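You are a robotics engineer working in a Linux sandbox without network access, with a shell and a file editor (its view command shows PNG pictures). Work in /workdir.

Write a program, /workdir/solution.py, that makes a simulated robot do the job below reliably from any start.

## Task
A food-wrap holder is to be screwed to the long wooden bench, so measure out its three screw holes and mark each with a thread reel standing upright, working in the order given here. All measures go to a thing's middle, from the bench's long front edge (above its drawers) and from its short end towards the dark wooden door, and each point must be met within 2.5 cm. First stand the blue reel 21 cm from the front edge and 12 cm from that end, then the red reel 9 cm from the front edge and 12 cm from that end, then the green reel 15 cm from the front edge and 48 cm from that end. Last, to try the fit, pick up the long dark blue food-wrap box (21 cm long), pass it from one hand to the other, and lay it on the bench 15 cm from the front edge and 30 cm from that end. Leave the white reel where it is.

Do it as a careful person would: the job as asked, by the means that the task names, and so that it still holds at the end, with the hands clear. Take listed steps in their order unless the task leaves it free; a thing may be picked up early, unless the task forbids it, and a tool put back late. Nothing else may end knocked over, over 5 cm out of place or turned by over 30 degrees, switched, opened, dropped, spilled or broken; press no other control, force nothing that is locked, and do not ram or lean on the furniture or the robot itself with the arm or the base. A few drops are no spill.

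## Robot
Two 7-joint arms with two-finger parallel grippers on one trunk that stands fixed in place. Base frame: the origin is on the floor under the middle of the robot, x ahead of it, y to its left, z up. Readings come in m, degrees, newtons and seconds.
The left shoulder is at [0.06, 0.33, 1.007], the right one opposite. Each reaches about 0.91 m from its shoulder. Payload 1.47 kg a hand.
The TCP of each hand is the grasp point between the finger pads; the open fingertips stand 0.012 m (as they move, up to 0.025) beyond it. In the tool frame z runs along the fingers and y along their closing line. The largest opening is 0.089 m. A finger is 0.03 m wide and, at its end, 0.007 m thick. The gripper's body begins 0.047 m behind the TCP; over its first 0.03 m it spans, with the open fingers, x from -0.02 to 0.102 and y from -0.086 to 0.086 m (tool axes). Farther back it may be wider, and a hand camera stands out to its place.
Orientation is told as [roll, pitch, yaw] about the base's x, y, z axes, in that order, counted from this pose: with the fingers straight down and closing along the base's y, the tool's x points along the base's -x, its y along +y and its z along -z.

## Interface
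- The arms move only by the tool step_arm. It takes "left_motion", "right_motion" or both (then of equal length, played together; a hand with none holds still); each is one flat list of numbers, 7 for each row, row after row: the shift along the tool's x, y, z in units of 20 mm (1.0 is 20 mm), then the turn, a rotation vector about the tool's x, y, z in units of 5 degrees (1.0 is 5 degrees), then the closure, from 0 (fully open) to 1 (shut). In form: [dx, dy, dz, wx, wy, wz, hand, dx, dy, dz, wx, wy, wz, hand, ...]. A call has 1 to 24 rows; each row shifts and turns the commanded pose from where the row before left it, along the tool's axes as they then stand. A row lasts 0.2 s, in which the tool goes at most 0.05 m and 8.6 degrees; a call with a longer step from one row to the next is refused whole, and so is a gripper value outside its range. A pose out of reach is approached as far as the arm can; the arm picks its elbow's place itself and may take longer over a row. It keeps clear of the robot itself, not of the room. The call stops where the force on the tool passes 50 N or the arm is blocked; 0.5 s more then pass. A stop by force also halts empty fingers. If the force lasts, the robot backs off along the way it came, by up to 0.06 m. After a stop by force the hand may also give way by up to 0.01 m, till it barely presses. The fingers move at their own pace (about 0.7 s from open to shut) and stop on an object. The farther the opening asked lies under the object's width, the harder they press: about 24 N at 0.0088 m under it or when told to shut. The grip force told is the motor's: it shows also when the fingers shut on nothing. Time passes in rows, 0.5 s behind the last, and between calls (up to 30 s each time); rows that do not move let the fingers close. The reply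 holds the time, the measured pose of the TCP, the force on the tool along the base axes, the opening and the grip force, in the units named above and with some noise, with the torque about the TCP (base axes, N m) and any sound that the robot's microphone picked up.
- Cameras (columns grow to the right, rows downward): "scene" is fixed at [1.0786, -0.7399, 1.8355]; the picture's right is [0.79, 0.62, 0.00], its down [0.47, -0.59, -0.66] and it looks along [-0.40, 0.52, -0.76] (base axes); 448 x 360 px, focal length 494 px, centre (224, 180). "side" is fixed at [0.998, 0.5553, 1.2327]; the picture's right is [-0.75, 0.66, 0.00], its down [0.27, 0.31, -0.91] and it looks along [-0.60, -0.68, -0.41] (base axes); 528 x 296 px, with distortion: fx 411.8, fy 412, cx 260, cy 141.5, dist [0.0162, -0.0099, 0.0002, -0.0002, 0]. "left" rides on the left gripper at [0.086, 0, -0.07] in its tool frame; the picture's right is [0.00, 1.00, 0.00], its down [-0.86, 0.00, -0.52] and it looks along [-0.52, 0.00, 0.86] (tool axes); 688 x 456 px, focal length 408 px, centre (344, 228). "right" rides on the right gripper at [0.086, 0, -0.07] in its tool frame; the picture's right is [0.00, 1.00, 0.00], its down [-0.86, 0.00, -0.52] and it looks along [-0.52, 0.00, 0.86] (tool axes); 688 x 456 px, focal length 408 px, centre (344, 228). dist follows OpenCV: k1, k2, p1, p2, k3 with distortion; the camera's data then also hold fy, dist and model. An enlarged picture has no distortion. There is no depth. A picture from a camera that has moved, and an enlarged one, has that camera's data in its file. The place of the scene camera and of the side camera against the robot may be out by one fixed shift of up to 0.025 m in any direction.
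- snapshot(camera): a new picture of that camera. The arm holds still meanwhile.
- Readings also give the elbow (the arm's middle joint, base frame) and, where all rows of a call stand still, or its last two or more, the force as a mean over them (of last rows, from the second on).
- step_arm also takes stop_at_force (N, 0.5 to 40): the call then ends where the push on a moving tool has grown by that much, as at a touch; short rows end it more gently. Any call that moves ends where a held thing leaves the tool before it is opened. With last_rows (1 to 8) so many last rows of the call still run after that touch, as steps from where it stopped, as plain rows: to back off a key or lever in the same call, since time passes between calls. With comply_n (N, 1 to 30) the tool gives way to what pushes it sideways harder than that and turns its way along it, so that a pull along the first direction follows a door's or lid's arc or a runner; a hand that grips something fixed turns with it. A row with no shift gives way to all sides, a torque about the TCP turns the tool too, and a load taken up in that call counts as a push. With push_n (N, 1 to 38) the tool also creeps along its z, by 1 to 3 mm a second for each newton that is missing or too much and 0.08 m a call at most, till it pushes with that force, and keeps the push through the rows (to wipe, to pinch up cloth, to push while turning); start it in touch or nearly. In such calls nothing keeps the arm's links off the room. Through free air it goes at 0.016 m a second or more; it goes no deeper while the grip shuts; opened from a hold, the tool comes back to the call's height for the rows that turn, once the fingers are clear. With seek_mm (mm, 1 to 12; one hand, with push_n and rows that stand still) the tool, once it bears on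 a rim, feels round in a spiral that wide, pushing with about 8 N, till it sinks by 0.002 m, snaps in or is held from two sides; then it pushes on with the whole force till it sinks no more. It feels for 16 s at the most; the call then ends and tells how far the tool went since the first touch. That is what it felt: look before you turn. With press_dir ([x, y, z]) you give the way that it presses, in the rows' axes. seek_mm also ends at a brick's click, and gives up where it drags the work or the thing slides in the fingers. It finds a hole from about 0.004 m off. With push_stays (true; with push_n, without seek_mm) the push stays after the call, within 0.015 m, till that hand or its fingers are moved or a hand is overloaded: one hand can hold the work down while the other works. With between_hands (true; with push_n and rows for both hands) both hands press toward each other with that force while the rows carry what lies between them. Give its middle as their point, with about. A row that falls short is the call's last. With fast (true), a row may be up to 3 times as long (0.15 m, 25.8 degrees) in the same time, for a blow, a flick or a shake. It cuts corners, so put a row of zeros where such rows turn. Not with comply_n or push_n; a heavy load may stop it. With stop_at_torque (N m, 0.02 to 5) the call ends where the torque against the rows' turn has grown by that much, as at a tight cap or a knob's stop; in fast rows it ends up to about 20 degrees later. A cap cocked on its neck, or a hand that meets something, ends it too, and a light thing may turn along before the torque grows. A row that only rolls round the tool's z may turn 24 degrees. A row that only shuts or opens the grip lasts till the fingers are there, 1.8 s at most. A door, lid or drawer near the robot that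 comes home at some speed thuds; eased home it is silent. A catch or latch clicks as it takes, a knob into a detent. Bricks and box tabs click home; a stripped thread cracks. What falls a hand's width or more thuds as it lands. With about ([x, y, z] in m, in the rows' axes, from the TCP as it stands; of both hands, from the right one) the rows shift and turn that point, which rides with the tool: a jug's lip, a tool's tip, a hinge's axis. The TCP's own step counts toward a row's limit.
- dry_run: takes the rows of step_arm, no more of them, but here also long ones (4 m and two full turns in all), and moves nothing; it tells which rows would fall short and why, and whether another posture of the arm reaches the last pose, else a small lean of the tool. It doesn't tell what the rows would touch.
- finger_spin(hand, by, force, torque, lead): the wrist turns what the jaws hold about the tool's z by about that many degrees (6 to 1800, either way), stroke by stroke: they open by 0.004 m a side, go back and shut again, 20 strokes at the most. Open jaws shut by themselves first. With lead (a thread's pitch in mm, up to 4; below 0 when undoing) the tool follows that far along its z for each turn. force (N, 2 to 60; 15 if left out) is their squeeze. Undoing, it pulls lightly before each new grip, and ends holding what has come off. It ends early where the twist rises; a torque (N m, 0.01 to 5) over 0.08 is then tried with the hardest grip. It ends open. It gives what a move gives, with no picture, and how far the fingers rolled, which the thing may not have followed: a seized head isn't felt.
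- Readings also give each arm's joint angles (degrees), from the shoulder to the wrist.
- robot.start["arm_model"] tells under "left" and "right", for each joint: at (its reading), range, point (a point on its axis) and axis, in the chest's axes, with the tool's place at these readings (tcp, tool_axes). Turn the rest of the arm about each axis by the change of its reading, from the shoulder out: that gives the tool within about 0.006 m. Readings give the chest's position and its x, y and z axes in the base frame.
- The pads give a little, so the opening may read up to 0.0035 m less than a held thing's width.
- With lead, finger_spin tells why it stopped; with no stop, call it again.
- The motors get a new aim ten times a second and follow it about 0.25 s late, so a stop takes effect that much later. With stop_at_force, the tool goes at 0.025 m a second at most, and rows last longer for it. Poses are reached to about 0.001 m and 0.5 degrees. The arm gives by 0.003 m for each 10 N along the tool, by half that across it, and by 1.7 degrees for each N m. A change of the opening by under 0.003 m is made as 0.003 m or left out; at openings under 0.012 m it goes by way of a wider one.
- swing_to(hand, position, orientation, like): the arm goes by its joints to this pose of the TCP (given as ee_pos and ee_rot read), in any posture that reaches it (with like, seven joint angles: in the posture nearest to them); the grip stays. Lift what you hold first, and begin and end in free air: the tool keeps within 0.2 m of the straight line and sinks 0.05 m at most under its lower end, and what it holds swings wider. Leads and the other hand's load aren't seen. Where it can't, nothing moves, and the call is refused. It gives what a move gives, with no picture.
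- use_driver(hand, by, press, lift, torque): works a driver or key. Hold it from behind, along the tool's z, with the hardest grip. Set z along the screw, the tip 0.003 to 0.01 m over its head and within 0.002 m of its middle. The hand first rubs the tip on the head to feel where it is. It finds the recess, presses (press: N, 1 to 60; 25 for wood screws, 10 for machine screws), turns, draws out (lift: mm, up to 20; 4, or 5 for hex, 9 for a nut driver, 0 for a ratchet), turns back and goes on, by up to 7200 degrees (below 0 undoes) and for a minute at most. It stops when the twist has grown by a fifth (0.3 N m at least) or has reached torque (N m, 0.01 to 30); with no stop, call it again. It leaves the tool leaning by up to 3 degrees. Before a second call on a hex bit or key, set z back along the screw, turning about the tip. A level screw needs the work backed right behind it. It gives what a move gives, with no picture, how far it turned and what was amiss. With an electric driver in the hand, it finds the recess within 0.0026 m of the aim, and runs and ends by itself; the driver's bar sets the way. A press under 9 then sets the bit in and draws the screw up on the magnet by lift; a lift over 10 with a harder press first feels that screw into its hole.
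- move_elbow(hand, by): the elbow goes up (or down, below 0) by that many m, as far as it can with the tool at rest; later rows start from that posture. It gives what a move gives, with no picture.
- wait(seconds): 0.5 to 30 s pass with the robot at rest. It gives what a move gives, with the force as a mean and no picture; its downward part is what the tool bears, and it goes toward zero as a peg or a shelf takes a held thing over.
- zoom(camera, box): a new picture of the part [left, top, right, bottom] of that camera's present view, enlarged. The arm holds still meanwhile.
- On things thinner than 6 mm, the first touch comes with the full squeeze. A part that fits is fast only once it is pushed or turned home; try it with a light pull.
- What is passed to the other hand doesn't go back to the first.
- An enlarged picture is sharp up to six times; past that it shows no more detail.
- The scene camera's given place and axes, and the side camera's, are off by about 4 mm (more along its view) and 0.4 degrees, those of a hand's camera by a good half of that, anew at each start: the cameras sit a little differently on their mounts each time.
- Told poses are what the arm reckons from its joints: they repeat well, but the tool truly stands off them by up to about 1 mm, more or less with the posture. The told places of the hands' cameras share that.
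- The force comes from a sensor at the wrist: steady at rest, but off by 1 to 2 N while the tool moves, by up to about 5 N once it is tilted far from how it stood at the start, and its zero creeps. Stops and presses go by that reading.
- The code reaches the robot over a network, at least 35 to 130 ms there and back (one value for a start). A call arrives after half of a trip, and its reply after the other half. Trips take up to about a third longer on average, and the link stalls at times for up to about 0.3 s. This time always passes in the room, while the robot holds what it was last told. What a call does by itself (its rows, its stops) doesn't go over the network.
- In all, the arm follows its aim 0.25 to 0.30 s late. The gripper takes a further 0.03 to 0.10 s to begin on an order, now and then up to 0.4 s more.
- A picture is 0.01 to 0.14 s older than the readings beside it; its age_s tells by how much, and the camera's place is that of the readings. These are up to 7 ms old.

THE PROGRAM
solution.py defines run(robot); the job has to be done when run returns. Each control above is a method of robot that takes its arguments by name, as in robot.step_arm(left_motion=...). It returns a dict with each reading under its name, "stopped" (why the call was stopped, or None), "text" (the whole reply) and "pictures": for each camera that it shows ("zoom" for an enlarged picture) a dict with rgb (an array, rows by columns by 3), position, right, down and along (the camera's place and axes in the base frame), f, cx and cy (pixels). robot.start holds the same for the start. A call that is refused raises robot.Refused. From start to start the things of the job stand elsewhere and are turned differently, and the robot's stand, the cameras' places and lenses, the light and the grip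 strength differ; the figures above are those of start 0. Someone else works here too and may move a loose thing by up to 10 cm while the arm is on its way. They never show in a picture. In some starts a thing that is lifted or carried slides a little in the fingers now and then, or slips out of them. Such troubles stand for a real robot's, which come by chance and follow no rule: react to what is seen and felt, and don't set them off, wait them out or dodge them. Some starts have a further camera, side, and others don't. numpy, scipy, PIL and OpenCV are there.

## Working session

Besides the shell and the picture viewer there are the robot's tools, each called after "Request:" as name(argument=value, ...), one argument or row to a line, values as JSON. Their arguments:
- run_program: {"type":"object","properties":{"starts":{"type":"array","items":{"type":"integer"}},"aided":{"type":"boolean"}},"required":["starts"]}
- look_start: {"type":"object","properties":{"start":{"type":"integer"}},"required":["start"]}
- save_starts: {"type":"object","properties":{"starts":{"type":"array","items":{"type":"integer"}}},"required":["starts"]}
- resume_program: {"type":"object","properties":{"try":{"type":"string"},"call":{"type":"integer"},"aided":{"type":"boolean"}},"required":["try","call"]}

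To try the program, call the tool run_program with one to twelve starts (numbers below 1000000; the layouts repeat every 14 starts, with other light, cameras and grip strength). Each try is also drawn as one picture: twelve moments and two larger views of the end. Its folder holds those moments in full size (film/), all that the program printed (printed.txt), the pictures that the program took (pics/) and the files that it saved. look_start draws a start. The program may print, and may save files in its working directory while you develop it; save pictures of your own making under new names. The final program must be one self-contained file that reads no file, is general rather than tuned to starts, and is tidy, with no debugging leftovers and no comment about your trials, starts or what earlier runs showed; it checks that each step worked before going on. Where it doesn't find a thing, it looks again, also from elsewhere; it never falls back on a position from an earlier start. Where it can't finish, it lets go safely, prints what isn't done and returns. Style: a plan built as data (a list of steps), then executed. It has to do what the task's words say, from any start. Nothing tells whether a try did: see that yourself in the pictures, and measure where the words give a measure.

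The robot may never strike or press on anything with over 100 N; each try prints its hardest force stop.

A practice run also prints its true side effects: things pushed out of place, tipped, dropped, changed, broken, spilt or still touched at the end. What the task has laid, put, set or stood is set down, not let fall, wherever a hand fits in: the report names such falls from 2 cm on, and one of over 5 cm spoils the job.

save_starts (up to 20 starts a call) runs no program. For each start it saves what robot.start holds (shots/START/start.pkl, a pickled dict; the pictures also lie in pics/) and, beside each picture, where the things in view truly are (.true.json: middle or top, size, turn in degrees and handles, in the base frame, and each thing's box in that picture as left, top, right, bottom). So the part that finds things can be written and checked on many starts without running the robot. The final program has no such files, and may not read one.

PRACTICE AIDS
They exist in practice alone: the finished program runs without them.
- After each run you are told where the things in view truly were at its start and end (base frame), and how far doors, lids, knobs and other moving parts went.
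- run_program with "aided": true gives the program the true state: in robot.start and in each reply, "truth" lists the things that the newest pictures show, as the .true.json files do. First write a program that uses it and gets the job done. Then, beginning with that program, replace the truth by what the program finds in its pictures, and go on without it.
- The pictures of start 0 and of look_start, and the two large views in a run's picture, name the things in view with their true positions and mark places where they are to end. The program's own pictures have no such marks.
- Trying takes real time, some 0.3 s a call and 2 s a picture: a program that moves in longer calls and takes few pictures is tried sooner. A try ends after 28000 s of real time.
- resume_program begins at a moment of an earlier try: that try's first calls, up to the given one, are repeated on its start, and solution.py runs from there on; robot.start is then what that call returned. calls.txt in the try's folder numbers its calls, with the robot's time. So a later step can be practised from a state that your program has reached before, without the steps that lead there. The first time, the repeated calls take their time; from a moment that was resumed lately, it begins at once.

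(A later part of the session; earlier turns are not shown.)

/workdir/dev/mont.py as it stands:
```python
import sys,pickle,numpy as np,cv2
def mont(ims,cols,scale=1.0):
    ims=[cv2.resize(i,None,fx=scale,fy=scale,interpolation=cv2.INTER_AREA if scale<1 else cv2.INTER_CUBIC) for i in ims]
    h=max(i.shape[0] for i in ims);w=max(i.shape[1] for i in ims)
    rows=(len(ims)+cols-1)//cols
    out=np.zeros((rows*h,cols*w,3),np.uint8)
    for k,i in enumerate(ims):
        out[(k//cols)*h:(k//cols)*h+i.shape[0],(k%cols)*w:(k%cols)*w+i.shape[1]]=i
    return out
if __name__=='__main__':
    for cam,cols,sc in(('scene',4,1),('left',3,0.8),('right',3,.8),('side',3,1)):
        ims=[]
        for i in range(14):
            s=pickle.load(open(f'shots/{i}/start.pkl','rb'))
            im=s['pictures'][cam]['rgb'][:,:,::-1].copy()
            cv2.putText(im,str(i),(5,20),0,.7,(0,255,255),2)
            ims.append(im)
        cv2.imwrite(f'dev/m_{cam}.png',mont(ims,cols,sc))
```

View /workdir/dev/m_scene.png

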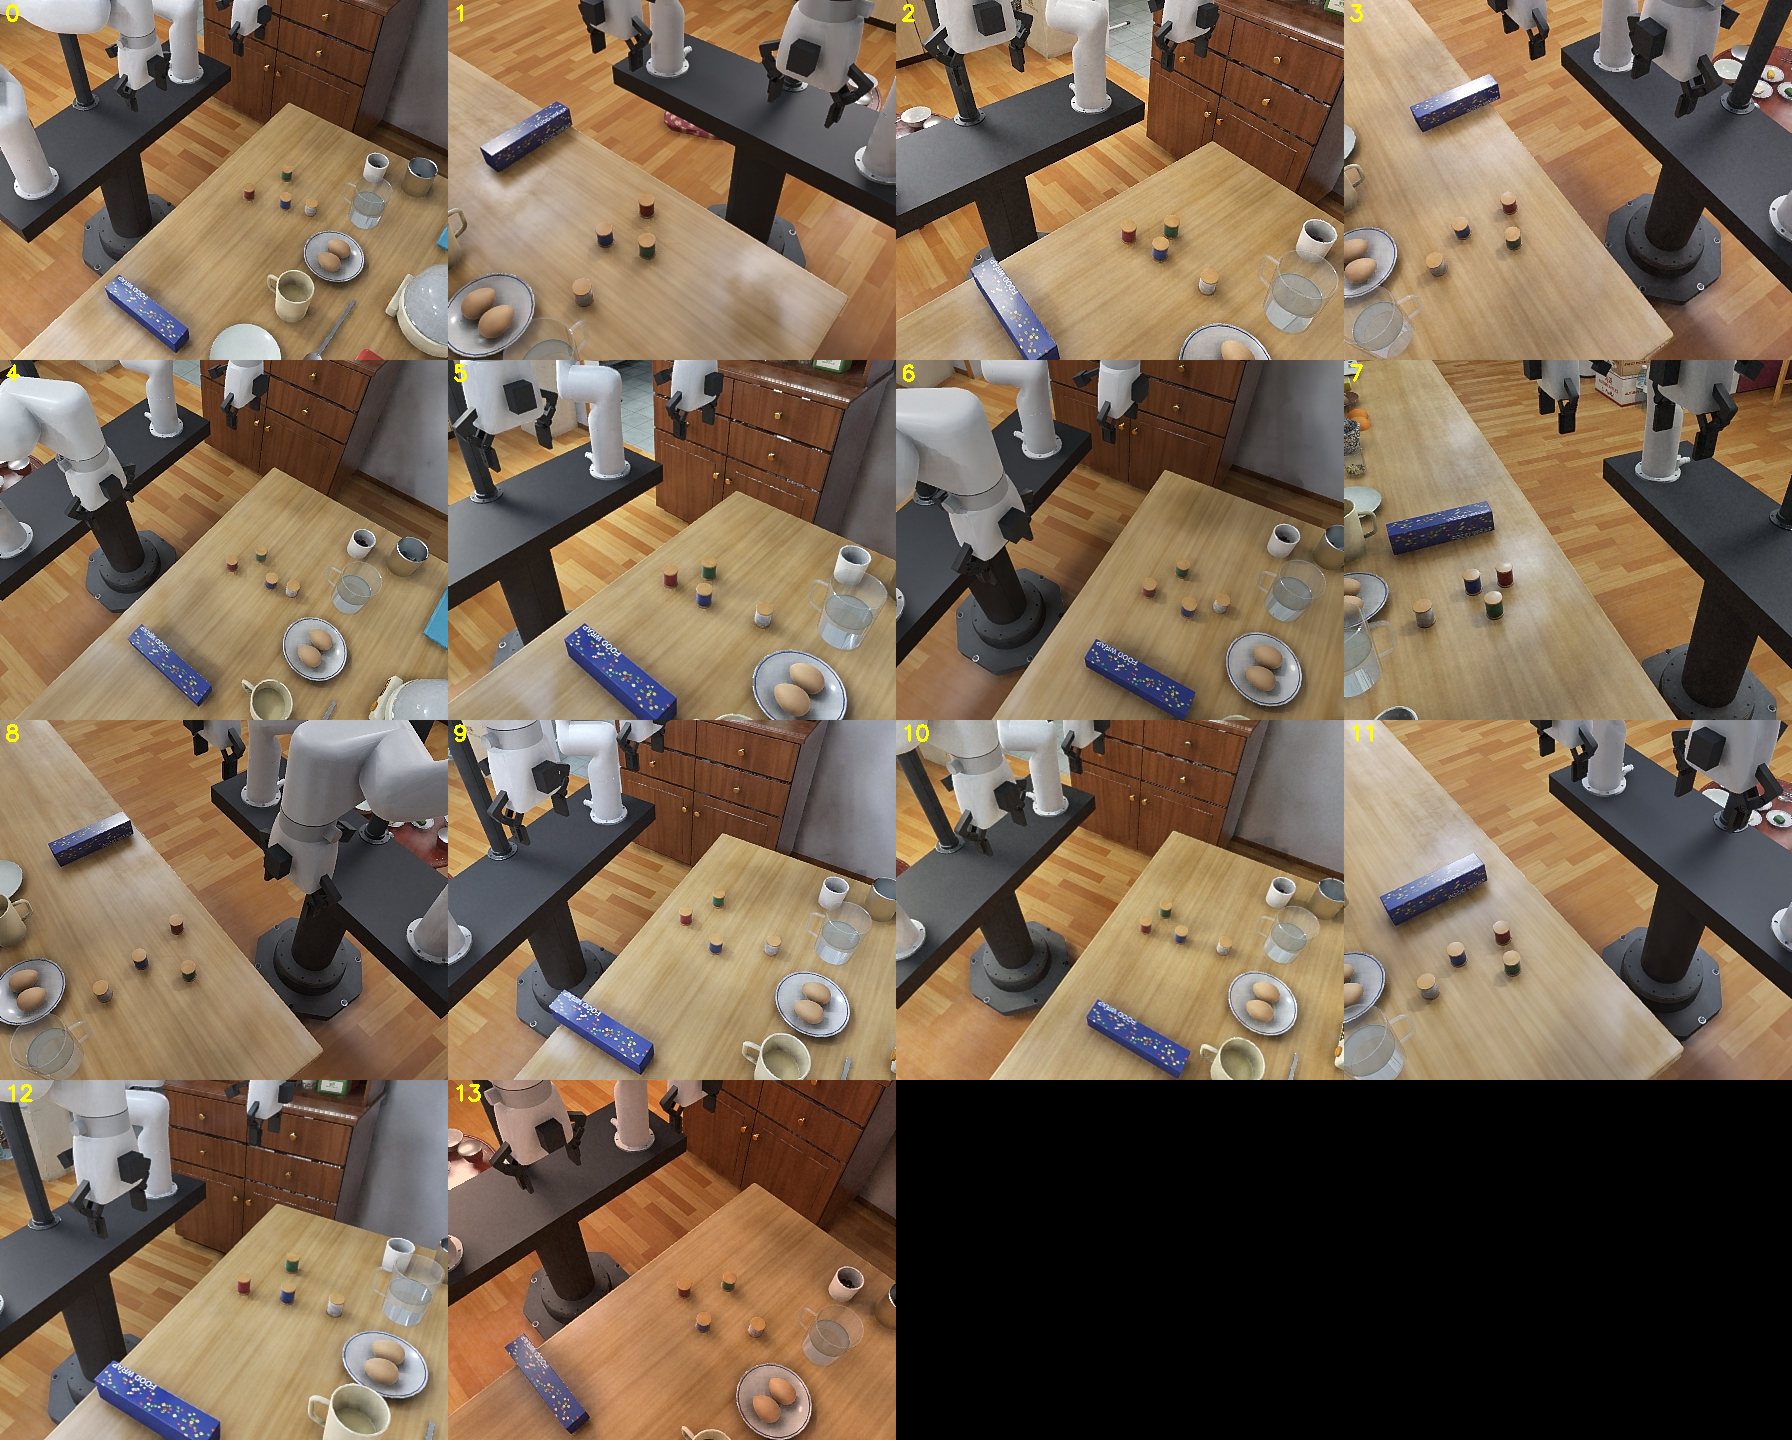

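View /workdir/dev/m_left.png

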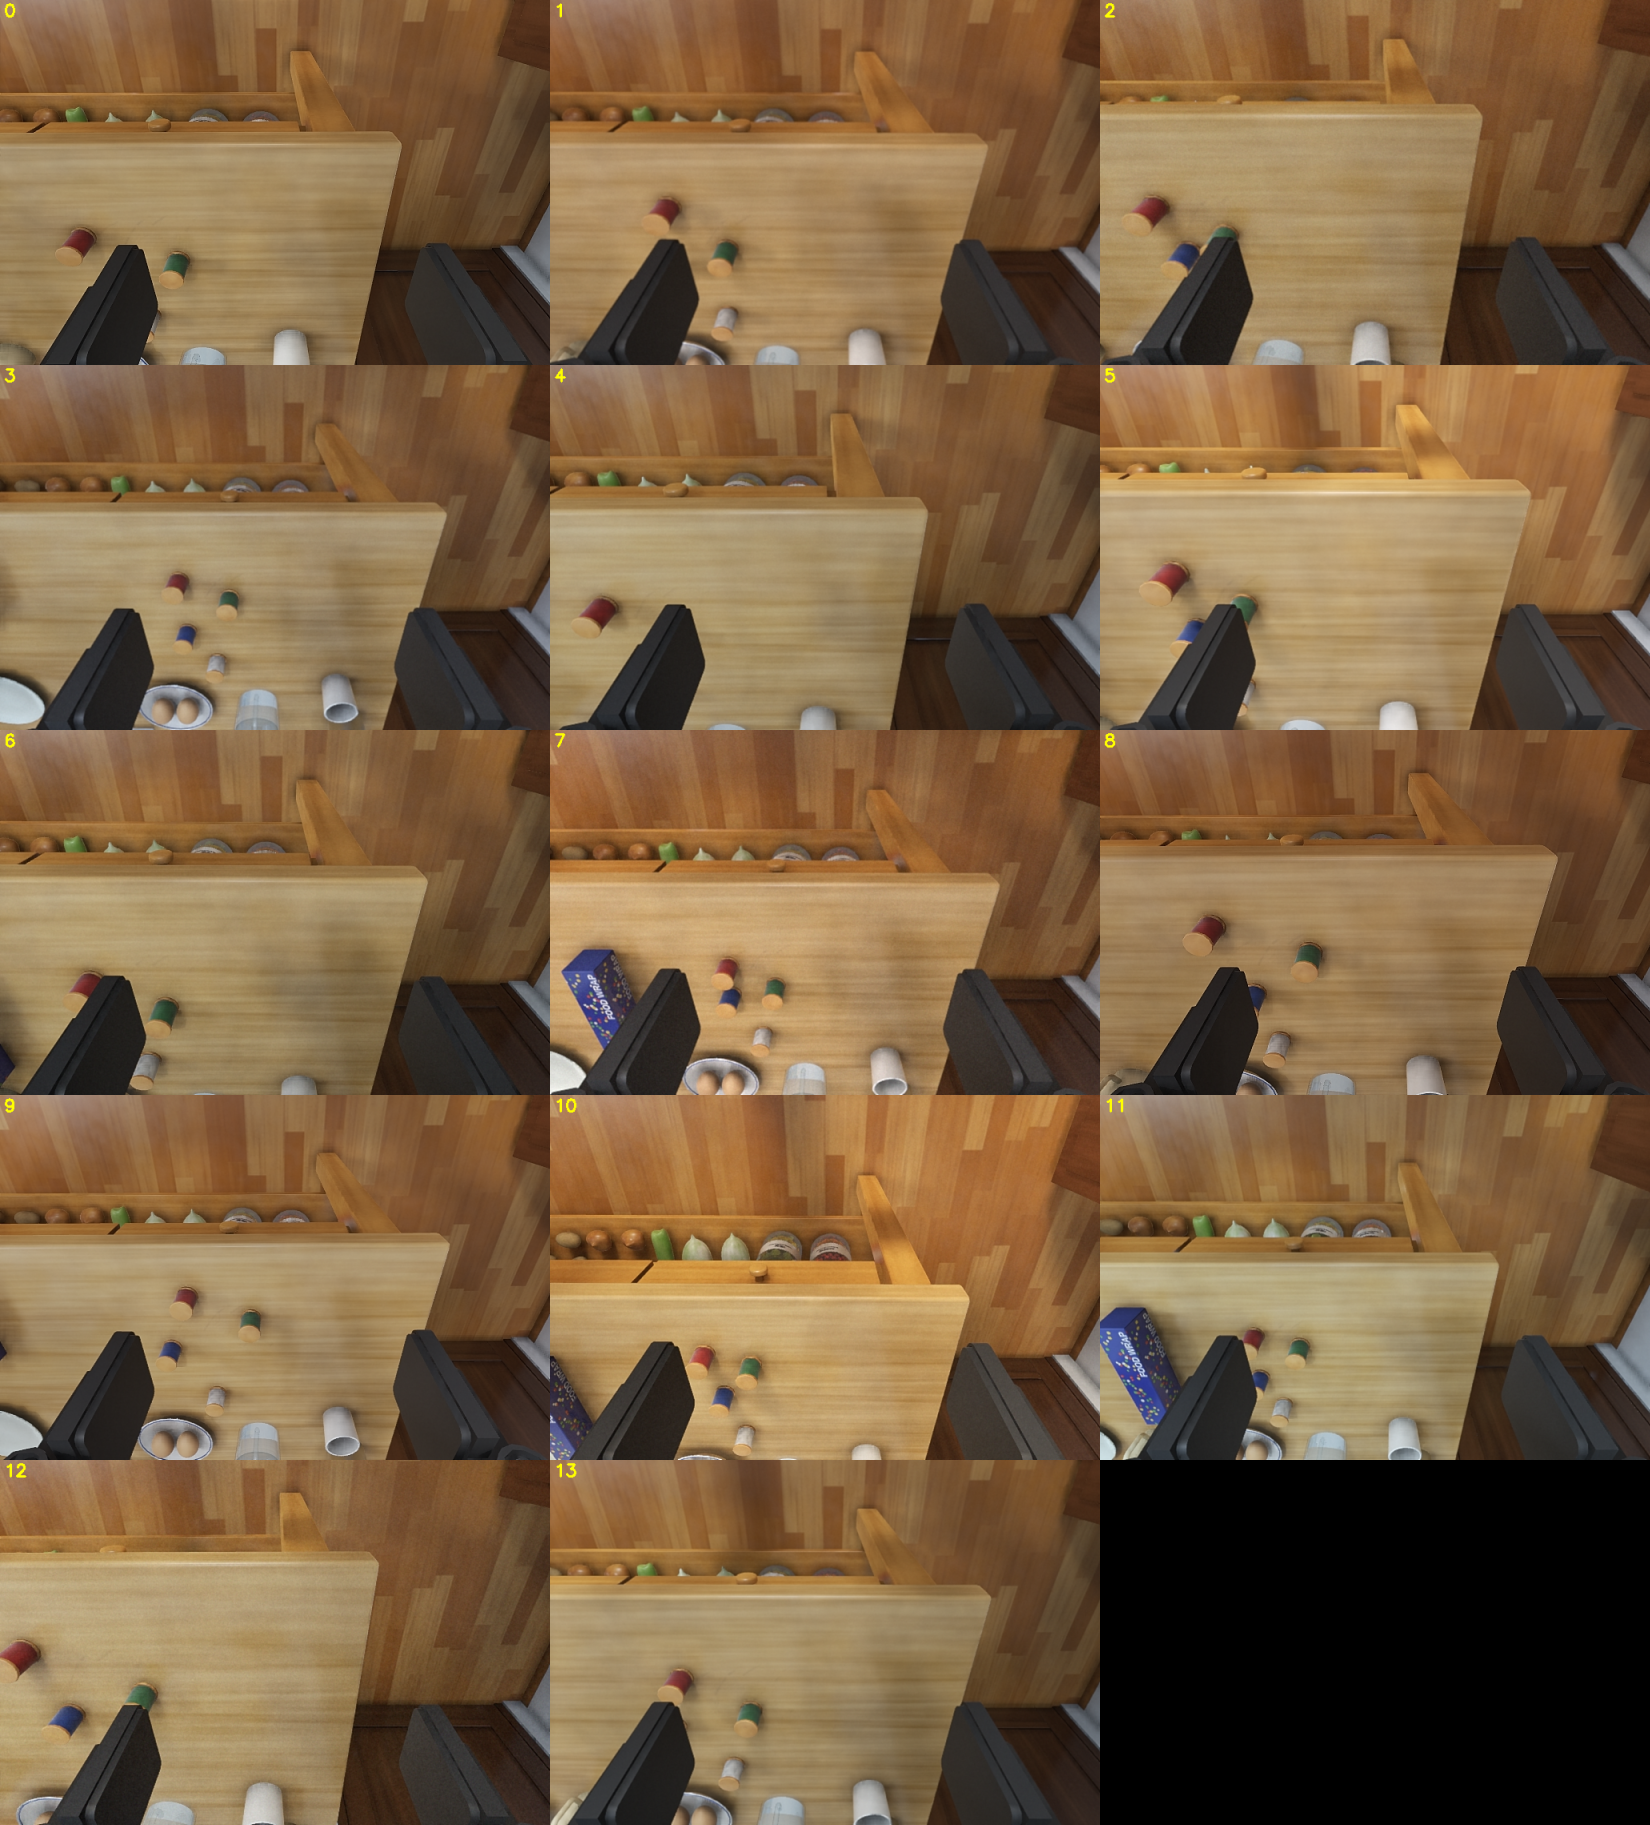

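View /workdir/dev/m_right.png

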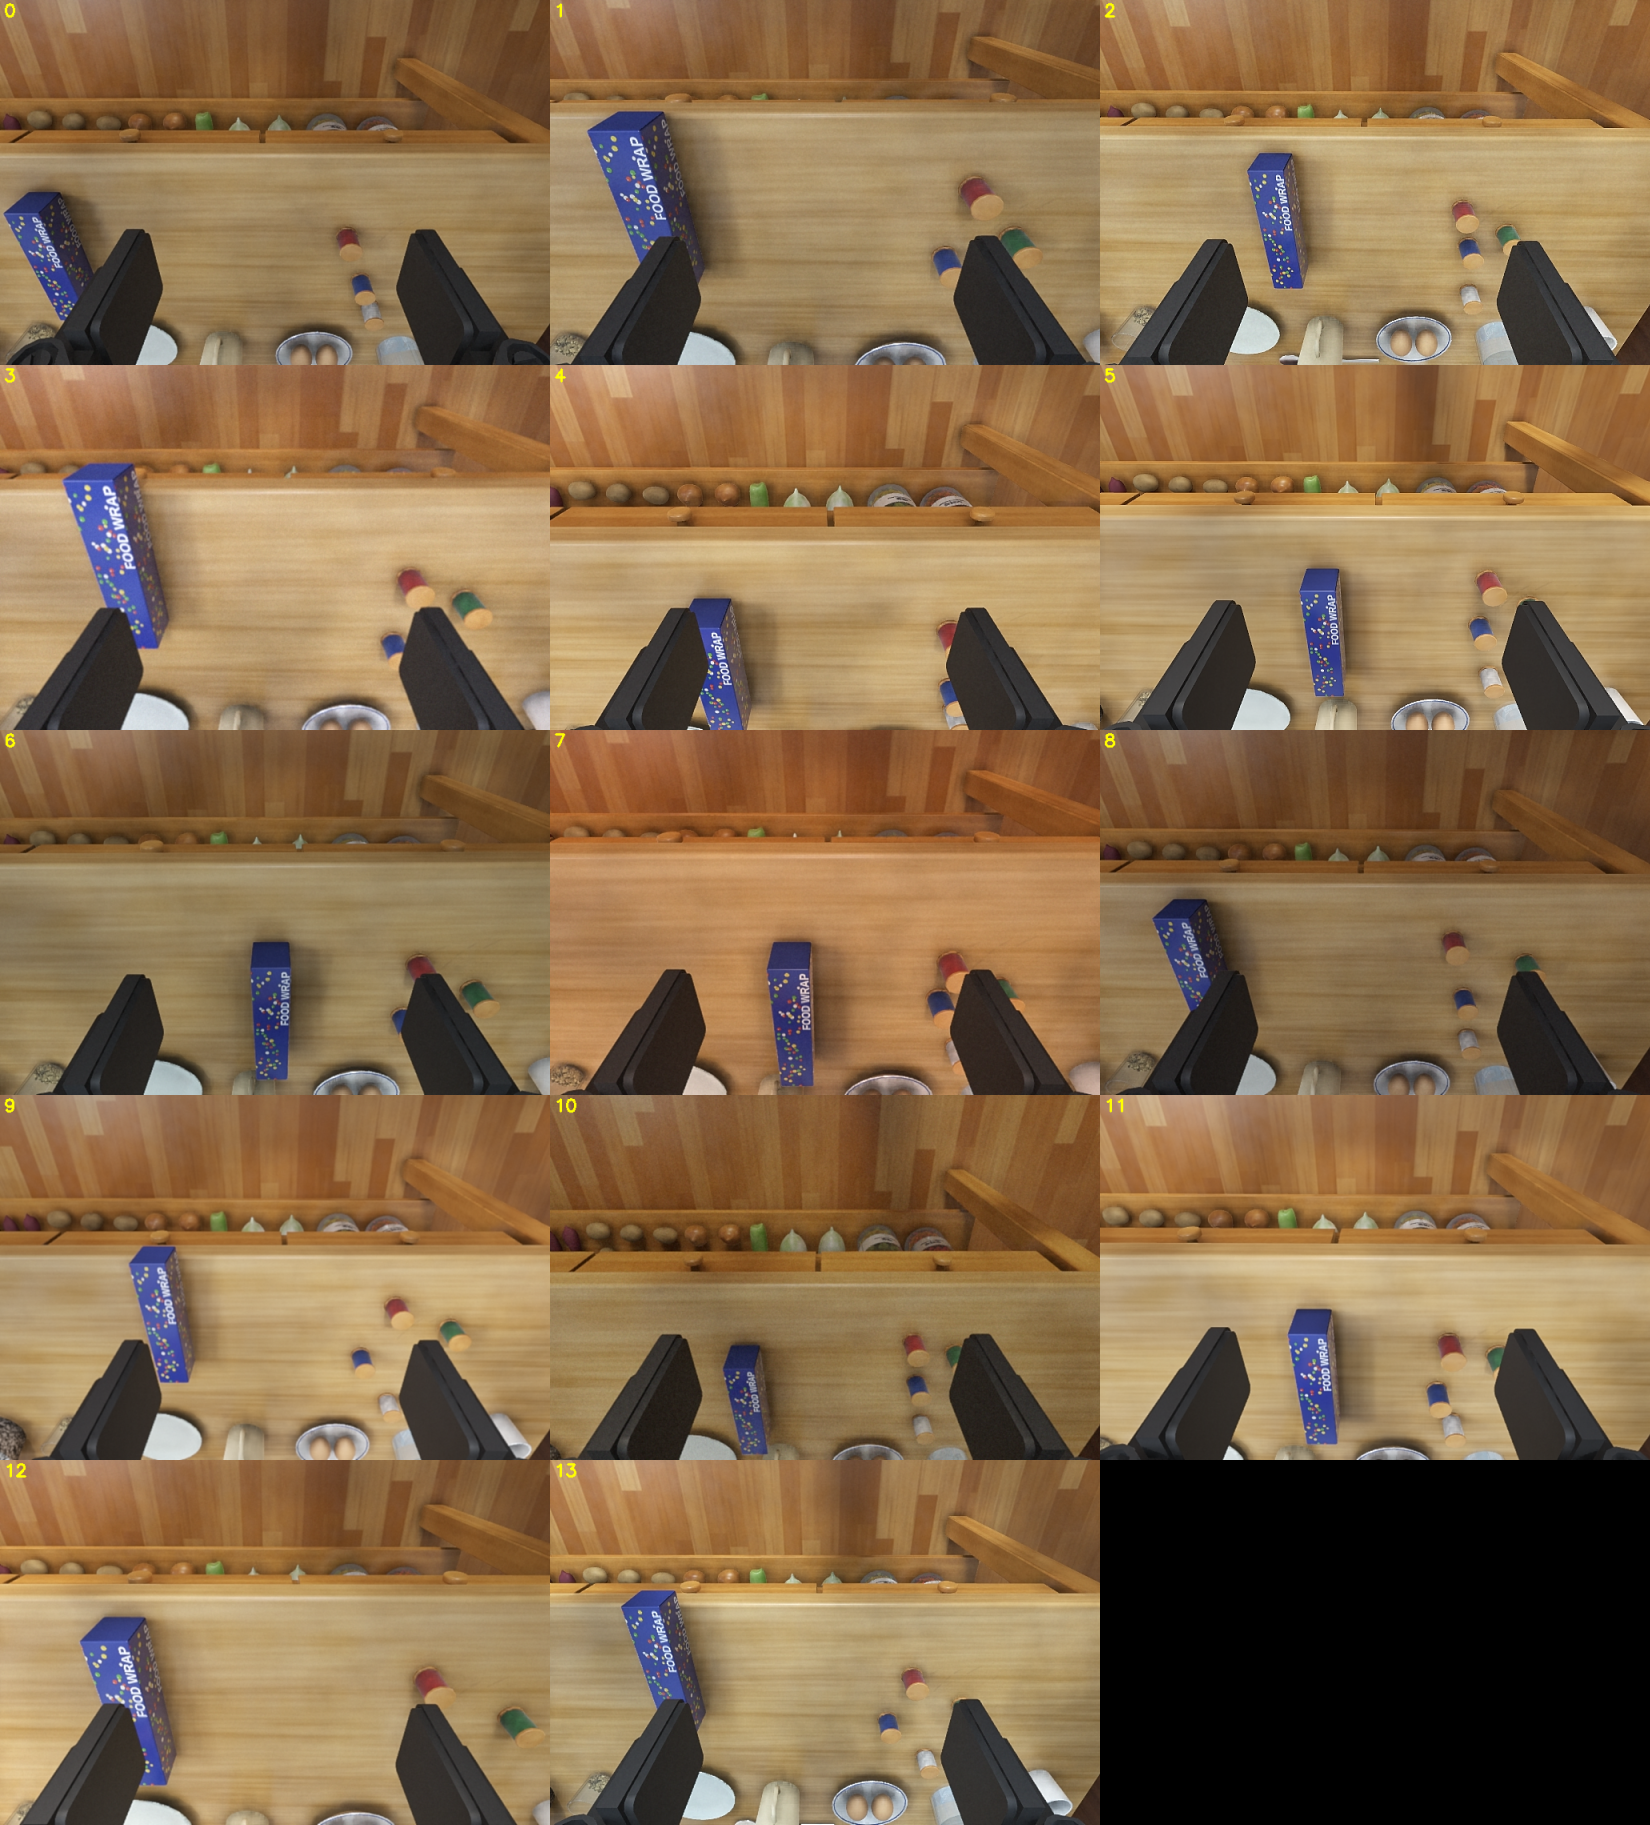

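Request:
look_start(
  start=4,
)

```text
clock: 0.0
left_ee_pos: [0.4653, 0.2613, 1.0359]
left_ee_rot: [0.0, 0.0, 0.0]
left_contact_force: [0.0, 0.0, 0.0]
left_wrist_torque: [0.0, 0.0, 0.0]
left_opening: 0.0887
left_finger_force: 0.0
left_joint angles: [73.2, -24.4, -53.4, 118.6, -19.9, 77.3, -153.1]
left_elbow: [0.0739, 0.4311, 1.287]
right_ee_pos: [0.4333, -0.1637, 1.0282]
right_ee_rot: [0.0, 0.0, -0.1]
right_contact_force: [0.0, 0.0, 0.0]
right_wrist_torque: [0.0, 0.0, 0.0]
right_opening: 0.0887
right_finger_force: 0.0
right_joint angles: [82.8, -22.7, -50.2, 120.4, -17.9, 75.3, -140.4]
right_elbow: [0.0899, -0.417, 1.2901]
chest position: [-0.0001, 0.0001, 1.007]
chest axes: [[1.0, -0.0004, 0.0], [0.0004, 1.0, 0.0], [0.0, 0.0, 1.0]]
pictures: runs/002_start4/pics/000_scene.png, runs/002_start4/pics/000_right.png, runs/002_start4/pics/000_left.png, runs/002_start4/pics/000_side.png
```

```bash
cd /workdir; cat > dev/kin.py <<'E'
import numpy as np,pickle
from scipy.spatial.transform import Rotation as Rot
R0=np.diag([-1.,1,-1])
class Arm:
    def __init__(s,start,side):
        m=start['arm_model'][side]
        s.at=np.radians(m['at']);s.rng=np.radians(m['range']);s.pt=np.array(m['point'])+start['chest position'];s.ax=np.array(m['axis']);s.ax/=np.linalg.norm(s.ax,axis=1)[:,None]
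        s.tcp=np.array(m['tcp'])+start['chest position'];s.R=np.array(m['tool_axes']).T
    def fk(s,q):
        R=np.eye(3);t=np.zeros(3);P=[];A=[]
        for i in range(7):
            P.append(R@s.pt[i]+t);A.append(R@s.ax[i])
            r=Rot.from_rotvec(s.ax[i]*(q[i]-s.at[i])).as_matrix()
            t=t+R@(s.pt[i]-r@s.pt[i]);R=R@r
        return R@s.tcp+t,R@s.R,np.array(P),np.array(A)
    def ik(s,p,R,q,n=100):
        q=q.copy()
        for k in range(n):
            pp,RR,P,A=s.fk(q)
            e=np.r_[p-pp,0.3*Rot.from_matrix(R@RR.T).as_rotvec()]
            if np.linalg.norm(e)<3e-4: break
            J=np.r_[np.cross(A,pp-P).T,0.3*A.T]
            dq=J.T@np.linalg.solve(J@J.T+1e-4*np.eye(6),e)
            dq*=min(1,0.2/np.abs(dq).max())
            q=np.clip(q+dq,s.rng[:,0],s.rng[:,1])
        return q,np.linalg.norm(e)
def ori(yaw,lean): # lean>0: camera side rises
    return Rot.from_euler('z',yaw,degrees=True).as_matrix()@Rot.from_euler('y',lean,degrees=True).as_matrix()@R0
if __name__=='__main__':
    st=pickle.load(open('shots/0/start.pkl','rb'))
    np.set_printoptions(precision=1,suppress=True,linewidth=150)
    for side in('left','right'):
        a=Arm(st,side)
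        print(side,np.linalg.norm(a.pt[3]-a.pt[1]),np.linalg.norm(a.pt[4]-a.pt[3]))
        for yaw in(-60,-30,0,30,90,150,180,210,270):
            q=a.at.copy()
            for y in np.linspace(0,yaw,12): q,e=a.ik(a.tcp,ori(y,0),q)
            print(yaw,np.degrees(q),round(e,4))
E
python3 dev/kin.py; python3 - <<'E'
import cv2,pickle,sys
sys.path.insert(0,'/workdir/dev')
from mont import mont
ims=[]
for i,c,b in((5,'left',(40,220,140,320)),(12,'right',(460,240,560,340)),(8,'left',(210,230,310,400)),(1,'right',(480,200,640,360))):
    s=pickle.load(open(f'/workdir/shots/{i}/start.pkl','rb'))
    im=s['pictures'][c]['rgb'][b[1]:b[3],b[0]:b[2],::-1]
    k=400/max(im.shape[:2])
    ims.append(cv2.resize(im,None,fx=k,fy=k,interpolation=cv2.INTER_CUBIC))
cv2.imwrite('/workdir/dev/a.png',mont(ims,4))
E
```

```text
left 0.29772623330838677 0.3511877418134067
-60 [ 110.9  -65.4  -50.9  118.2  -47.9  108.  -175. ] 0.0003
-30 [  90.4  -45.4  -49.7  120.8  -32.9   92.1 -160.6] 0.0
0 [  83.2  -40.2  -47.   121.5  -28.2   88.7 -135.4] 0.0
30 [  75.9  -35.8  -43.3  122.   -23.7   86.1 -109.8] 0.0
90 [ 61.5 -29.7 -34.4 122.6 -16.4  82.9 -57.1] 0.0002
150 [ 48.6 -26.3 -25.  123.  -10.9  81.3  -2.5] 0.0
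180 [ 42.7 -25.2 -20.6 123.   -8.7  80.9  25.4] 0.0
210 [ 37.1 -24.5 -16.2 123.1  -6.7  80.6  53.4] 0.0001
270 [ 26.4 -23.5  -7.7 123.2  -3.1  80.2 109.9] 0.0
right 0.29771410782829905 0.3512058797913269
-60 [ 47.6 -21.5 -11.7 116.   -4.3  85.1 -83. ] 0.0
-30 [  52.6  -22.   -15.6  116.    -5.8   85.3 -111.5] 0.0
0 [  57.8  -22.6  -19.6  115.9   -7.4   85.5 -139.8] 0.0
30 [  63.2  -23.4  -23.7  115.9   -9.2   85.8 -168.1] 0.0
90 [ 151.9  -82.7  -39.9  107.9  -60.8  133.3 -175. ] 0.0003
150 [ 175.  -101.    -2.6  102.6  -59.5  177.  -175. ] 0.2512
180 [ 175.  -100.5    1.3  100.   -36.   178.  -175. ] 0.302
210 [ 175.  -100.7    0.7  100.6  -11.7  178.  -175. ] 0.3433
270 [ 175.  -102.2    2.6  110.8   16.6  171.  -175. ] 0.5154
```

View /workdir/dev/a.png

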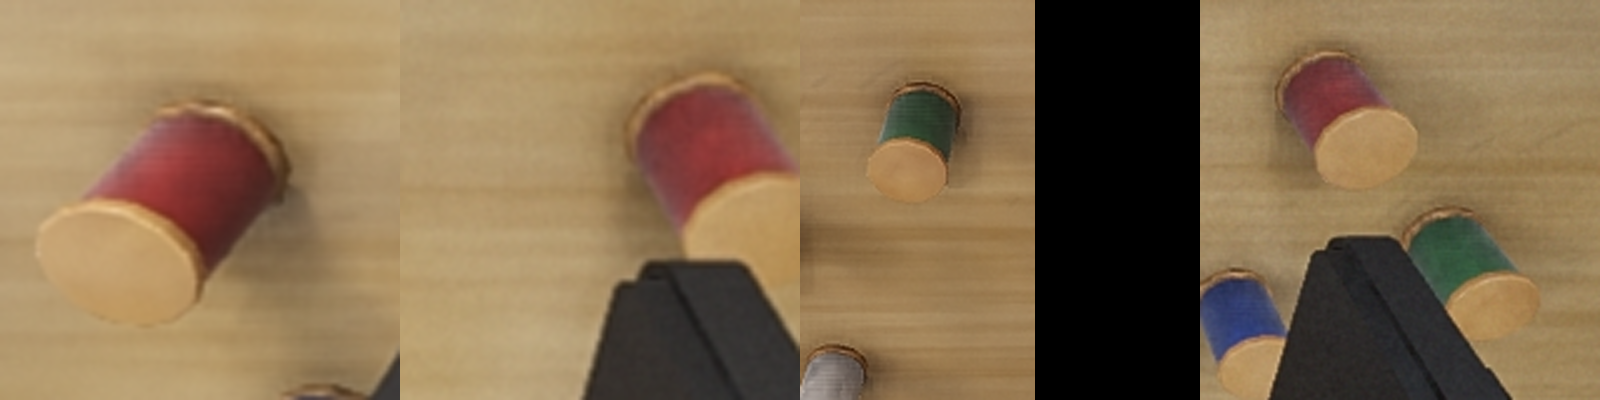

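```bash
cd /workdir; cat > solution.py <<'E'
import numpy as np, math, pickle
from scipy.spatial.transform import Rotation as Rot
R0=np.diag([-1.,1,-1])
def ori(yaw,lean):
    return Rot.from_euler('z',yaw,degrees=True).as_matrix()@Rot.from_euler('y',lean,degrees=True).as_matrix()@R0
def pose(s,h):
    return np.array(s[h+'_ee_pos']),Rot.from_euler('xyz',s[h+'_ee_rot'],degrees=True).as_matrix()@R0
def rows(p0,Ra,p1,Rb,n,g):
    w=Rot.from_matrix(Ra.T@Rb).as_rotvec()/n
    out=[];R=Ra
    for i in range(n):
        d=R.T@(p1-p0)/n
        out+=list(d/0.02)+list(np.degrees(w)/5)+[g]
        R=R@Rot.from_rotvec(w).as_matrix()
    return [float(x) for x in out]
def run(robot):
    s=robot.start
    print(s.get('truth'))
    def go(h,p,R,g,**k):
        nonlocal s
        p0,Ra=pose(s,h);p=np.array(p)
        n=max(1,math.ceil(np.linalg.norm(p-p0)/0.04),math.ceil(np.degrees(Rot.from_matrix(Ra.T@R).magnitude())/8))
        s=robot.step_arm(**{h+'_motion':rows(p0,Ra,p,R,n,g)},**k)
        print(s['clock'],s['stopped'],s[h+'_ee_pos'],s[h+'_ee_rot'],s[h+'_opening'],s[h+'_joint angles'],s[h+'_contact_force'],list(s.get('pictures',{})))
    go('left',[.42,.25,1.1],ori(0,0),1)
    print(s['text']); print(list(s))
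    r=robot.snapshot(camera='left');print(r['text'],list(r))
    for g in(.75,.5,.25,0,1): go('left',[.42,.25,1.1],ori(0,0),g)
    go('left',[.55,.25,1.1],ori(90,0),1)
    robot.snapshot(camera='left')
    go('left',[.62,.2,1.1],ori(180,10),1)
    robot.snapshot(camera='left')
    p0,Ra=pose(s,'left')
    for p,R in(([.757,.014,.825],ori(155,0)),([.757,.014,.825],ori(155,30)),([.9,.014,.825],ori(155,30))):
        r=robot.dry_run(left_motion=rows(p0,Ra,np.array(p),R,3,1)); print({k:v for k,v in r.items() if k!='pictures'})
    go('left',[.70,.05,1.0],ori(155,25),0.35)
    robot.snapshot(camera='left');robot.snapshot(camera='scene');robot.snapshot(camera='side')
    go('left',[.70,.05,.92],ori(155,25),0.35)
    r=robot.snapshot(camera='left');print(r.get('truth'))
    go('left',[.6,.25,.92],ori(170,20),1)
    go('left',[.6,.25,.84],ori(170,20),1)
    go('left',[.6,.25,.80],ori(170,20),1,stop_at_force=4)
    print(s['text'])
    go('left',[.6,.25,1.0],ori(170,20),1)
    print(robot.wait(seconds=0.5)['text'])
E
```

```text
(no output)
```

Request:
run_program(
  starts=[4],
  aided=true,
)

```text
start 4: the program ran to its end; ended at 24 s after 25 calls; force stops 0; side effects: none; picture: runs/003_start4/film.png
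truly, at the start (base frame, m): blue thread reel middle [0.757, 0.014, 0.82], turned -61.0 degrees; front edge strip top [0.647, -0.58, 0.8], turned -90.0 degrees; red thread reel middle [0.647, -0.008, 0.82], turned 79.0 degrees; green thread reel middle [0.689, 0.063, 0.82], turned 140.0 degrees; food wrap box middle [0.701, -0.297, 0.825], turned 180.0 degrees
truly, at the end (base frame, m): blue thread reel middle [0.757, 0.014, 0.82], turned -61.0 degrees; front edge strip top [0.647, -0.58, 0.8], turned -90.0 degrees; red thread reel middle [0.647, -0.008, 0.82], turned 79.0 degrees; green thread reel middle [0.689, 0.063, 0.82], turned 140.0 degrees; food wrap box middle [0.701, -0.297, 0.825], turned 180.0 degrees; red bean cup middle [0.88, 0.25, 0.83], turned 180.0 degrees; white thread reel middle [0.81, 0.03, 0.82], turned 180.0 degrees; small water jug middle [0.916, 0.1, 0.86], turned 180.0 degrees; spoon drawer middle [0.725, 0.057, 0.663], slid to 0.0 (shut 0.0, open 0.32); steel ice beaker middle [0.99, 0.28, 0.84], turned 180.0 degrees
truly, parts that move: spoon drawer slides from 0 (shut) to 320 (open) mm: 0 at the start, 0 to 0 on the way, 0 at the end; egg steamer start key slides from 0 (shut) to 3 (open) mm: -0 at the start, -0 to -0 on the way, -0 at the end
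088, 0.823], 'handles': [[1.087, -0.088, 0.823]], 'moves': 'slides', 'axis': [1.0, 0.0, 0.0], 'now': -0.0, 'shut_open': [0.0, 0.003]}]
18.4 None [0.6004, 0.2502, 0.9195] [0.0, 19.8, 169.8] 0.0 [70.5, 13.4, -63.6, 124.3, 23.7, 31.6, -18.9] [0.1, -0.1, 0.1] []
19.4 None [0.6006, 0.2501, 0.8397] [0.1, 19.9, 169.9] 0.0 [56.1, 22.5, -46.6, 126.2, 41.4, 22.6, -32.0] [0.2, 0.0, 0.1] []
20.9 stopped in row 1 (left hand): the force on the tool changed by as much as was asked; the commanded pose now lies on the row's line, as far along as the tool got [0.6006, 0.2502, 0.8277] [0.0, 19.9, 170.3] 0.0 [53.9, 23.8, -43.9, 126.2, 43.4, 21.1, -33.1] [0.2, 0.4, 0.8] []
clock: 20.9
left_ee_pos: [0.6006, 0.2502, 0.8277]
left_ee_rot: [0.0, 19.9, 170.3]
left_contact_force: [0.2, 0.4, 0.8]
left_wrist_torque: [0.02, 0.02, -0.01]
left_opening: 0.0
left_finger_force: 21.7
left_joint angles: [53.9, 23.8, -43.9, 126.2, 43.4, 21.1, -33.1]
left_elbow: [0.179, 0.2281, 1.2599]
right_ee_pos: [0.4334, -0.1637, 1.0282]
right_ee_rot: [0.0, 0.0, -0.1]
right_contact_force: [0.1, 0.2, 0.0]
right_wrist_torque: [-0.03, 0.01, 0.0]
right_opening: 0.0887
right_finger_force: 0.0
right_joint angles: [82.7, -22.7, -50.1, 120.4, -17.9, 75.3, -140.3]
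right_elbow: [0.0898, -0.4169, 1.2899]
left joints allow a turn about the tool's z of: [220.0, -220.0]
chest position: [-0.0001, 0.0002, 1.007]
chest axes: [[1.0, 0.0, 0.0], [0.0, 1.0, -0.0001], [0.0, 0.0001, 1.0]]
stopped in row 1 (left hand): the force on the tool changed by as much as was asked; the commanded pose now lies on the row's line, as far along as the tool got
23.3 None [0.5993, 0.25, 0.9993] [0.1, 20.2, 169.9] 0.0 [79.5, -1.1, -71.0, 118.9, -0.5, 41.2, -1.5] [0.2, 0.1, -0.1] []
clock: 24.4
left_ee_pos: [0.5993, 0.2499, 0.9993]
left_ee_rot: [0.1, 20.2, 169.9]
left_contact_force: [0.2, 0.0, -0.1]
left_mean force: [0.15, 0.08, -0.09]
left_wrist_torque: [0.01, 0.01, -0.01]
left_opening: 0.0
left_finger_force: 21.4
left_joint angles: [79.6, -1.1, -71.0, 119.0, -0.5, 41.2, -1.5]
left_elbow: [0.111, 0.3279, 1.2999]
right_ee_pos: [0.4333, -0.1638, 1.0282]
right_ee_rot: [0.0, 0.0, -0.1]
right_contact_force: [0.1, 0.0, -0.1]
right_mean force: [-0.02, -0.05, -0.08]
right_wrist_torque: [0.0, 0.02, 0.0]
right_opening: 0.0887
right_finger_force: 0.1
right_joint angles: [82.7, -22.7, -50.1, 120.4, -17.9, 75.3, -140.3]
right_elbow: [0.089, -0.417, 1.2899]
chest position: [-0.0001, 0.0001, 1.007]
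chest axes: [[1.0, 0.0, 0.0], [0.0, 1.0, 0.0], [0.0, 0.0, 1.0]]
```

```bash
cd /workdir; ls runs/003_start4 runs/003_start4/pics; cut -c1-700 runs/003_start4/printed.txt | head -75 | grep -v '^right_\|^chest'; python3 - <<'E'
import cv2,glob,sys
sys.path.insert(0,'/workdir/dev')
from mont import mont
fs=sorted(glob.glob('runs/003_start4/pics/*.png'))
fs=[f for f in fs if '000_' not in f]
print(fs)
cv2.imwrite('dev/a.png',mont([cv2.imread(f) for f in fs],3,0.8))
E
```

```text
runs/003_start4:
calls.txt
film
film.png
pics
printed.txt
solution.py

runs/003_start4/pics:
000_left.json
000_left.png
000_right.json
000_right.png
000_scene.json
000_scene.png
000_side.json
000_side.png
002_left.json
002_left.png
010_left.json
010_left.png
013_left.json
013_left.png
018_left.json
018_left.png
019_scene.json
019_scene.png
020_side.json
020_side.png
022_left.json
022_left.png
[{'name': 'blue thread reel', 'centre': [0.757, 0.014, 0.82], 'size': [0.032, 0.032, 0.04], 'yaw': -61.0, 'tilt': 0, 'foot_top_z': [0.8, 0.84]}, {'name': 'front edge strip', 'top': [0.647, -0.58, 0.8], 'size': [1.8, 0.22], 'yaw': -90.0}, {'name': 'red thread reel', 'centre': [0.647, -0.008, 0.82], 'size': [0.032, 0.032, 0.04], 'yaw': 79.0, 'tilt': 0, 'foot_top_z': [0.8, 0.84]}, {'name': 'green thread reel', 'centre': [0.689, 0.063, 0.82], 'size': [0.032, 0.032, 0.04], 'yaw': 140.0, 'tilt': 0, 'foot_top_z': [0.8, 0.84]}, {'name': 'food wrap box', 'centre': [0.701, -0.297, 0.825], 'size': [0.21, 0.045, 0.05], 'yaw': 180.0, 'tilt': 0, 'foot_top_z': [0.8, 0.85]}]
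1.2 None [0.4193, 0.2507, 1.1001] [0.2, 0.0, 0.0] 0.0 [69.7, -31.2, -41.7, 115.0, -20.4, 89.5, -147.4] [0.1, 0.7, -0.3] []
clock: 1.2
left_ee_pos: [0.4193, 0.2507, 1.1001]
left_ee_rot: [0.2, 0.0, 0.0]
left_contact_force: [0.1, 0.7, -0.3]
left_wrist_torque: [-0.09, 0.01, 0.0]
left_opening: 0.0
left_finger_force: 20.7
left_joint angles: [69.7, -31.2, -41.7, 115.0, -20.4, 89.5, -147.4]
left_elbow: [0.0518, 0.453, 1.2781]
left joints allow a turn about the tool's z of: [80.0, -350.0]
['stopped', 'text', 'clock', 'left_ee_pos', 'left_ee_rot', 'left_contact_force', 'left_wrist_torque', 'left_opening', 'left_finger_force', 'left_joint angles', 'left_elbow', 'right_ee_pos', 'right_ee_rot', 'right_contact_force', 'right_wrist_torque', 'right_opening', 'right_finger_force', 'right_joint angles', 'right_elbow', "left joints allow a turn about the tool's z of", 'chest position', 'chest axes', 'truth', 'pictures']
taken ['stopped', 'text', 'taken', 'truth', 'pictures']
2.6 None [0.4203, 0.2495, 1.1001] [-0.4, 0.1, 0.0] 0.022 [69.8, -31.1, -42.1, 114.9, -19.9, 89.2, -147.7] [0.1, 0.1, 0.0] []
3.4 None [0.4201, 0.2503, 1.1001] [0.3, 0.1, -0.1] 0.0448 [69.7, -30.9, -41.8, 114.8, -20.2, 89.5, -147.6] [0.1, -0.1, -0.2] []
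4.2 None [0.4211, 0.2496, 1.1] [-0.1, -0.2, 0.0] 0.0668 [69.7, -31.2, -41.8, 115.0, -20.2, 89.0, -147.5] [0.1, 0.0, -0.1] []
5.0 None [0.4194, 0.2497, 1.1] [-0.1, -0.3, 0.0] 0.0887 [69.5, -31.5, -41.5, 115.3, -20.3, 89.1, -147.3] [0.2, 0.2, -0.1] []
5.8 None [0.4201, 0.2504, 1.1] [0.1, 0.4, 0.0] 0.0 [69.8, -30.8, -42.1, 114.6, -20.0, 89.7, -147.8] [0.6, 0.2, 0.2] []
9.0 None [0.55, 0.2505, 1.0995] [0.2, -0.1, 89.9] 0.0 [55.8, 6.4, -50.1, 90.0, 4.8, 86.1, -84.5] [0.3, 0.0, -0.2] []
12.2 None [0.6202, 0.1997, 1.1008] [0.1, 10.1, -179.6] 0.0 [63.7, 20.6, -62.5, 83.0, 17.8, 77.2, 2.4] [0.1, 0.0, 0.0] []
{'stopped': None, 'text': 'left hand would fall short: row 3 (row 3: the arm is stretched; short by 0.074 m and 6.0 degrees; no clear posture reaches the last pose from here; it does with the tool turned by [-13.0, -27.0, 0.0] degrees about the base axes)', 'left hand would fall short': 'row 3 (row 3: the arm is stretched; short by 0.074 m and 6.0 degrees; no clear posture reaches the last pose from here; it does with the tool turned by [-13.0, -27.0, 0.0] degrees about the base axes)', 'truth': [{'name': 'blue thread reel', 'centre': [0.757, 0.014, 0.82], 'size': [0.032, 0.032, 0.04], 'yaw': -61.0, 'tilt': 0, 'foot_top_z': [0.8, 0.84]}, {'name': 'front edge strip', 'top': [0.647, -0.58, 0.8
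{'stopped': None, 'text': 'every row is in reach', 'every row is in reach': '', 'truth': [{'name': 'blue thread reel', 'centre': [0.757, 0.014, 0.82], 'size': [0.032, 0.032, 0.04], 'yaw': -61.0, 'tilt': 0, 'foot_top_z': [0.8, 0.84]}, {'name': 'front edge strip', 'top': [0.647, -0.58, 0.8], 'size': [1.8, 0.22], 'yaw': -90.0}, {'name': 'red thread reel', 'centre': [0.647, -0.008, 0.82], 'size': [0.032, 0.032, 0.04], 'yaw': 79.0, 'tilt': 0, 'foot_top_z': [0.8, 0.84]}, {'name': 'green thread reel', 'centre': [0.689, 0.063, 0.82], 'size': [0.032, 0.032, 0.04], 'yaw': 140.0, 'tilt': 0, 'foot_top_z': [0.8, 0.84]}, {'name': 'food wrap box', 'centre': [0.701, -0.297, 0.825], 'size': [0.21, 0.045, 0.0
{'stopped': None, 'text': 'left hand would fall short: row 3 (row 3: the arm is stretched; short by 0.105 m and 8.0 degrees; no clear posture reaches the last pose from here)', 'left hand would fall short': 'row 3 (row 3: the arm is stretched; short by 0.105 m and 8.0 degrees; no clear posture reaches the last pose from here)', 'truth': [{'name': 'blue thread reel', 'centre': [0.757, 0.014, 0.82], 'size': [0.032, 0.032, 0.04], 'yaw': -61.0, 'tilt': 0, 'foot_top_z': [0.8, 0.84]}, {'name': 'front edge strip', 'top': [0.647, -0.58, 0.8], 'size': [1.8, 0.22], 'yaw': -90.0}, {'name': 'red thread reel', 'centre': [0.647, -0.008, 0.82], 'size': [0.032, 0.032, 0.04], 'yaw': 79.0, 'tilt': 0, 'foot_to
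14.2 None [0.6987, 0.0505, 0.9996] [-0.2, 25.1, 154.9] 0.058 [57.6, 34.1, -45.8, 84.0, 33.5, 48.4, -20.1] [0.3, -0.1, 0.0] []
16.2 None [0.7005, 0.0499, 0.9213] [-0.1, 25.1, 154.9] 0.058 [55.3, 38.0, -40.4, 89.7, 37.9, 38.6, -24.0] [0.4, 0.0, 0.0] []
[{'name': 'blue thread reel', 'centre': [0.757, 0.014, 0.82], 'size': [0.032, 0.032, 0.04], 'yaw': -61.0, 'tilt': 0, 'foot_top_z': [0.8, 0.84]}, {'name': 'front edge strip', 'top': [0.647, -0.58, 0.8], 'size': [1.8, 0.22], 'yaw': -90.0}, {'name': 'red thread reel', 'centre': [0.647, -0.008, 0.82], 'size': [0.032, 0.032, 0.04], 'yaw': 79.0, 'tilt': 0, 'foot_top_z': [0.8, 0.84]}, {'name': 'green thread reel', 'centre': [0.689, 0.063, 0.82], 'size': [0.032, 0.032, 0.04], 'yaw': 140.0, 'tilt': 0, 'foot_top_z': [0.8, 0.84]}, {'name': 'food wrap box', 'centre': [0.701, -0.297, 0.825], 'size': [0.21, 0.045, 0.05], 'yaw': 180.0, 'tilt': 0, 'foot_top_z': [0.8, 0.85]}, {'name': 'white thread reel', 'c
18.4 None [0.6004, 0.2502, 0.9195] [0.0, 19.8, 169.8] 0.0 [70.5, 13.4, -63.6, 124.3, 23.7, 31.6, -18.9] [0.1, -0.1, 0.1] []
19.4 None [0.6006, 0.2501, 0.8397] [0.1, 19.9, 169.9] 0.0 [56.1, 22.5, -46.6, 126.2, 41.4, 22.6, -32.0] [0.2, 0.0, 0.1] []
20.9 stopped in row 1 (left hand): the force on the tool changed by as much as was asked; the commanded pose now lies on the row's line, as far along as the tool got [0.6006, 0.2502, 0.8277] [0.0, 19.9, 170.3] 0.0 [53.9, 23.8, -43.9, 126.2, 43.4, 21.1, -33.1] [0.2, 0.4, 0.8] []
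clock: 20.9
left_ee_pos: [0.6006, 0.2502, 0.8277]
left_ee_rot: [0.0, 19.9, 170.3]
left_contact_force: [0.2, 0.4, 0.8]
left_wrist_torque: [0.02, 0.02, -0.01]
left_opening: 0.0
left_finger_force: 21.7
left_joint angles: [53.9, 23.8, -43.9, 126.2, 43.4, 21.1, -33.1]
left_elbow: [0.179, 0.2281, 1.2599]
left joints allow a turn about the tool's z of: [220.0, -220.0]
stopped in row 1 (left hand): the force on the tool changed by as much as was asked; the commanded pose now lies on the row's line, as far along as the tool got
23.3 None [0.5993, 0.25, 0.9993] [0.1, 20.2, 169.9] 0.0 [79.5, -1.1, -71.0, 118.9, -0.5, 41.2, -1.5] [0.2, 0.1, -0.1] []
clock: 24.4
left_ee_pos: [0.5993, 0.2499, 0.9993]
left_ee_rot: [0.1, 20.2, 169.9]
left_contact_force: [0.2, 0.0, -0.1]
left_mean force: [0.15, 0.08, -0.09]
left_wrist_torque: [0.01, 0.01, -0.01]
left_opening: 0.0
left_finger_force: 21.4
left_joint angles: [79.6, -1.1, -71.0, 119.0, -0.5, 41.2, -1.5]
left_elbow: [0.111, 0.3279, 1.2999]
['runs/003_start4/pics/002_left.png', 'runs/003_start4/pics/010_left.png', 'runs/003_start4/pics/013_left.png', 'runs/003_start4/pics/018_left.png', 'runs/003_start4/pics/019_scene.png', 'runs/003_start4/pics/020_side.png', 'runs/003_start4/pics/022_left.png']
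```

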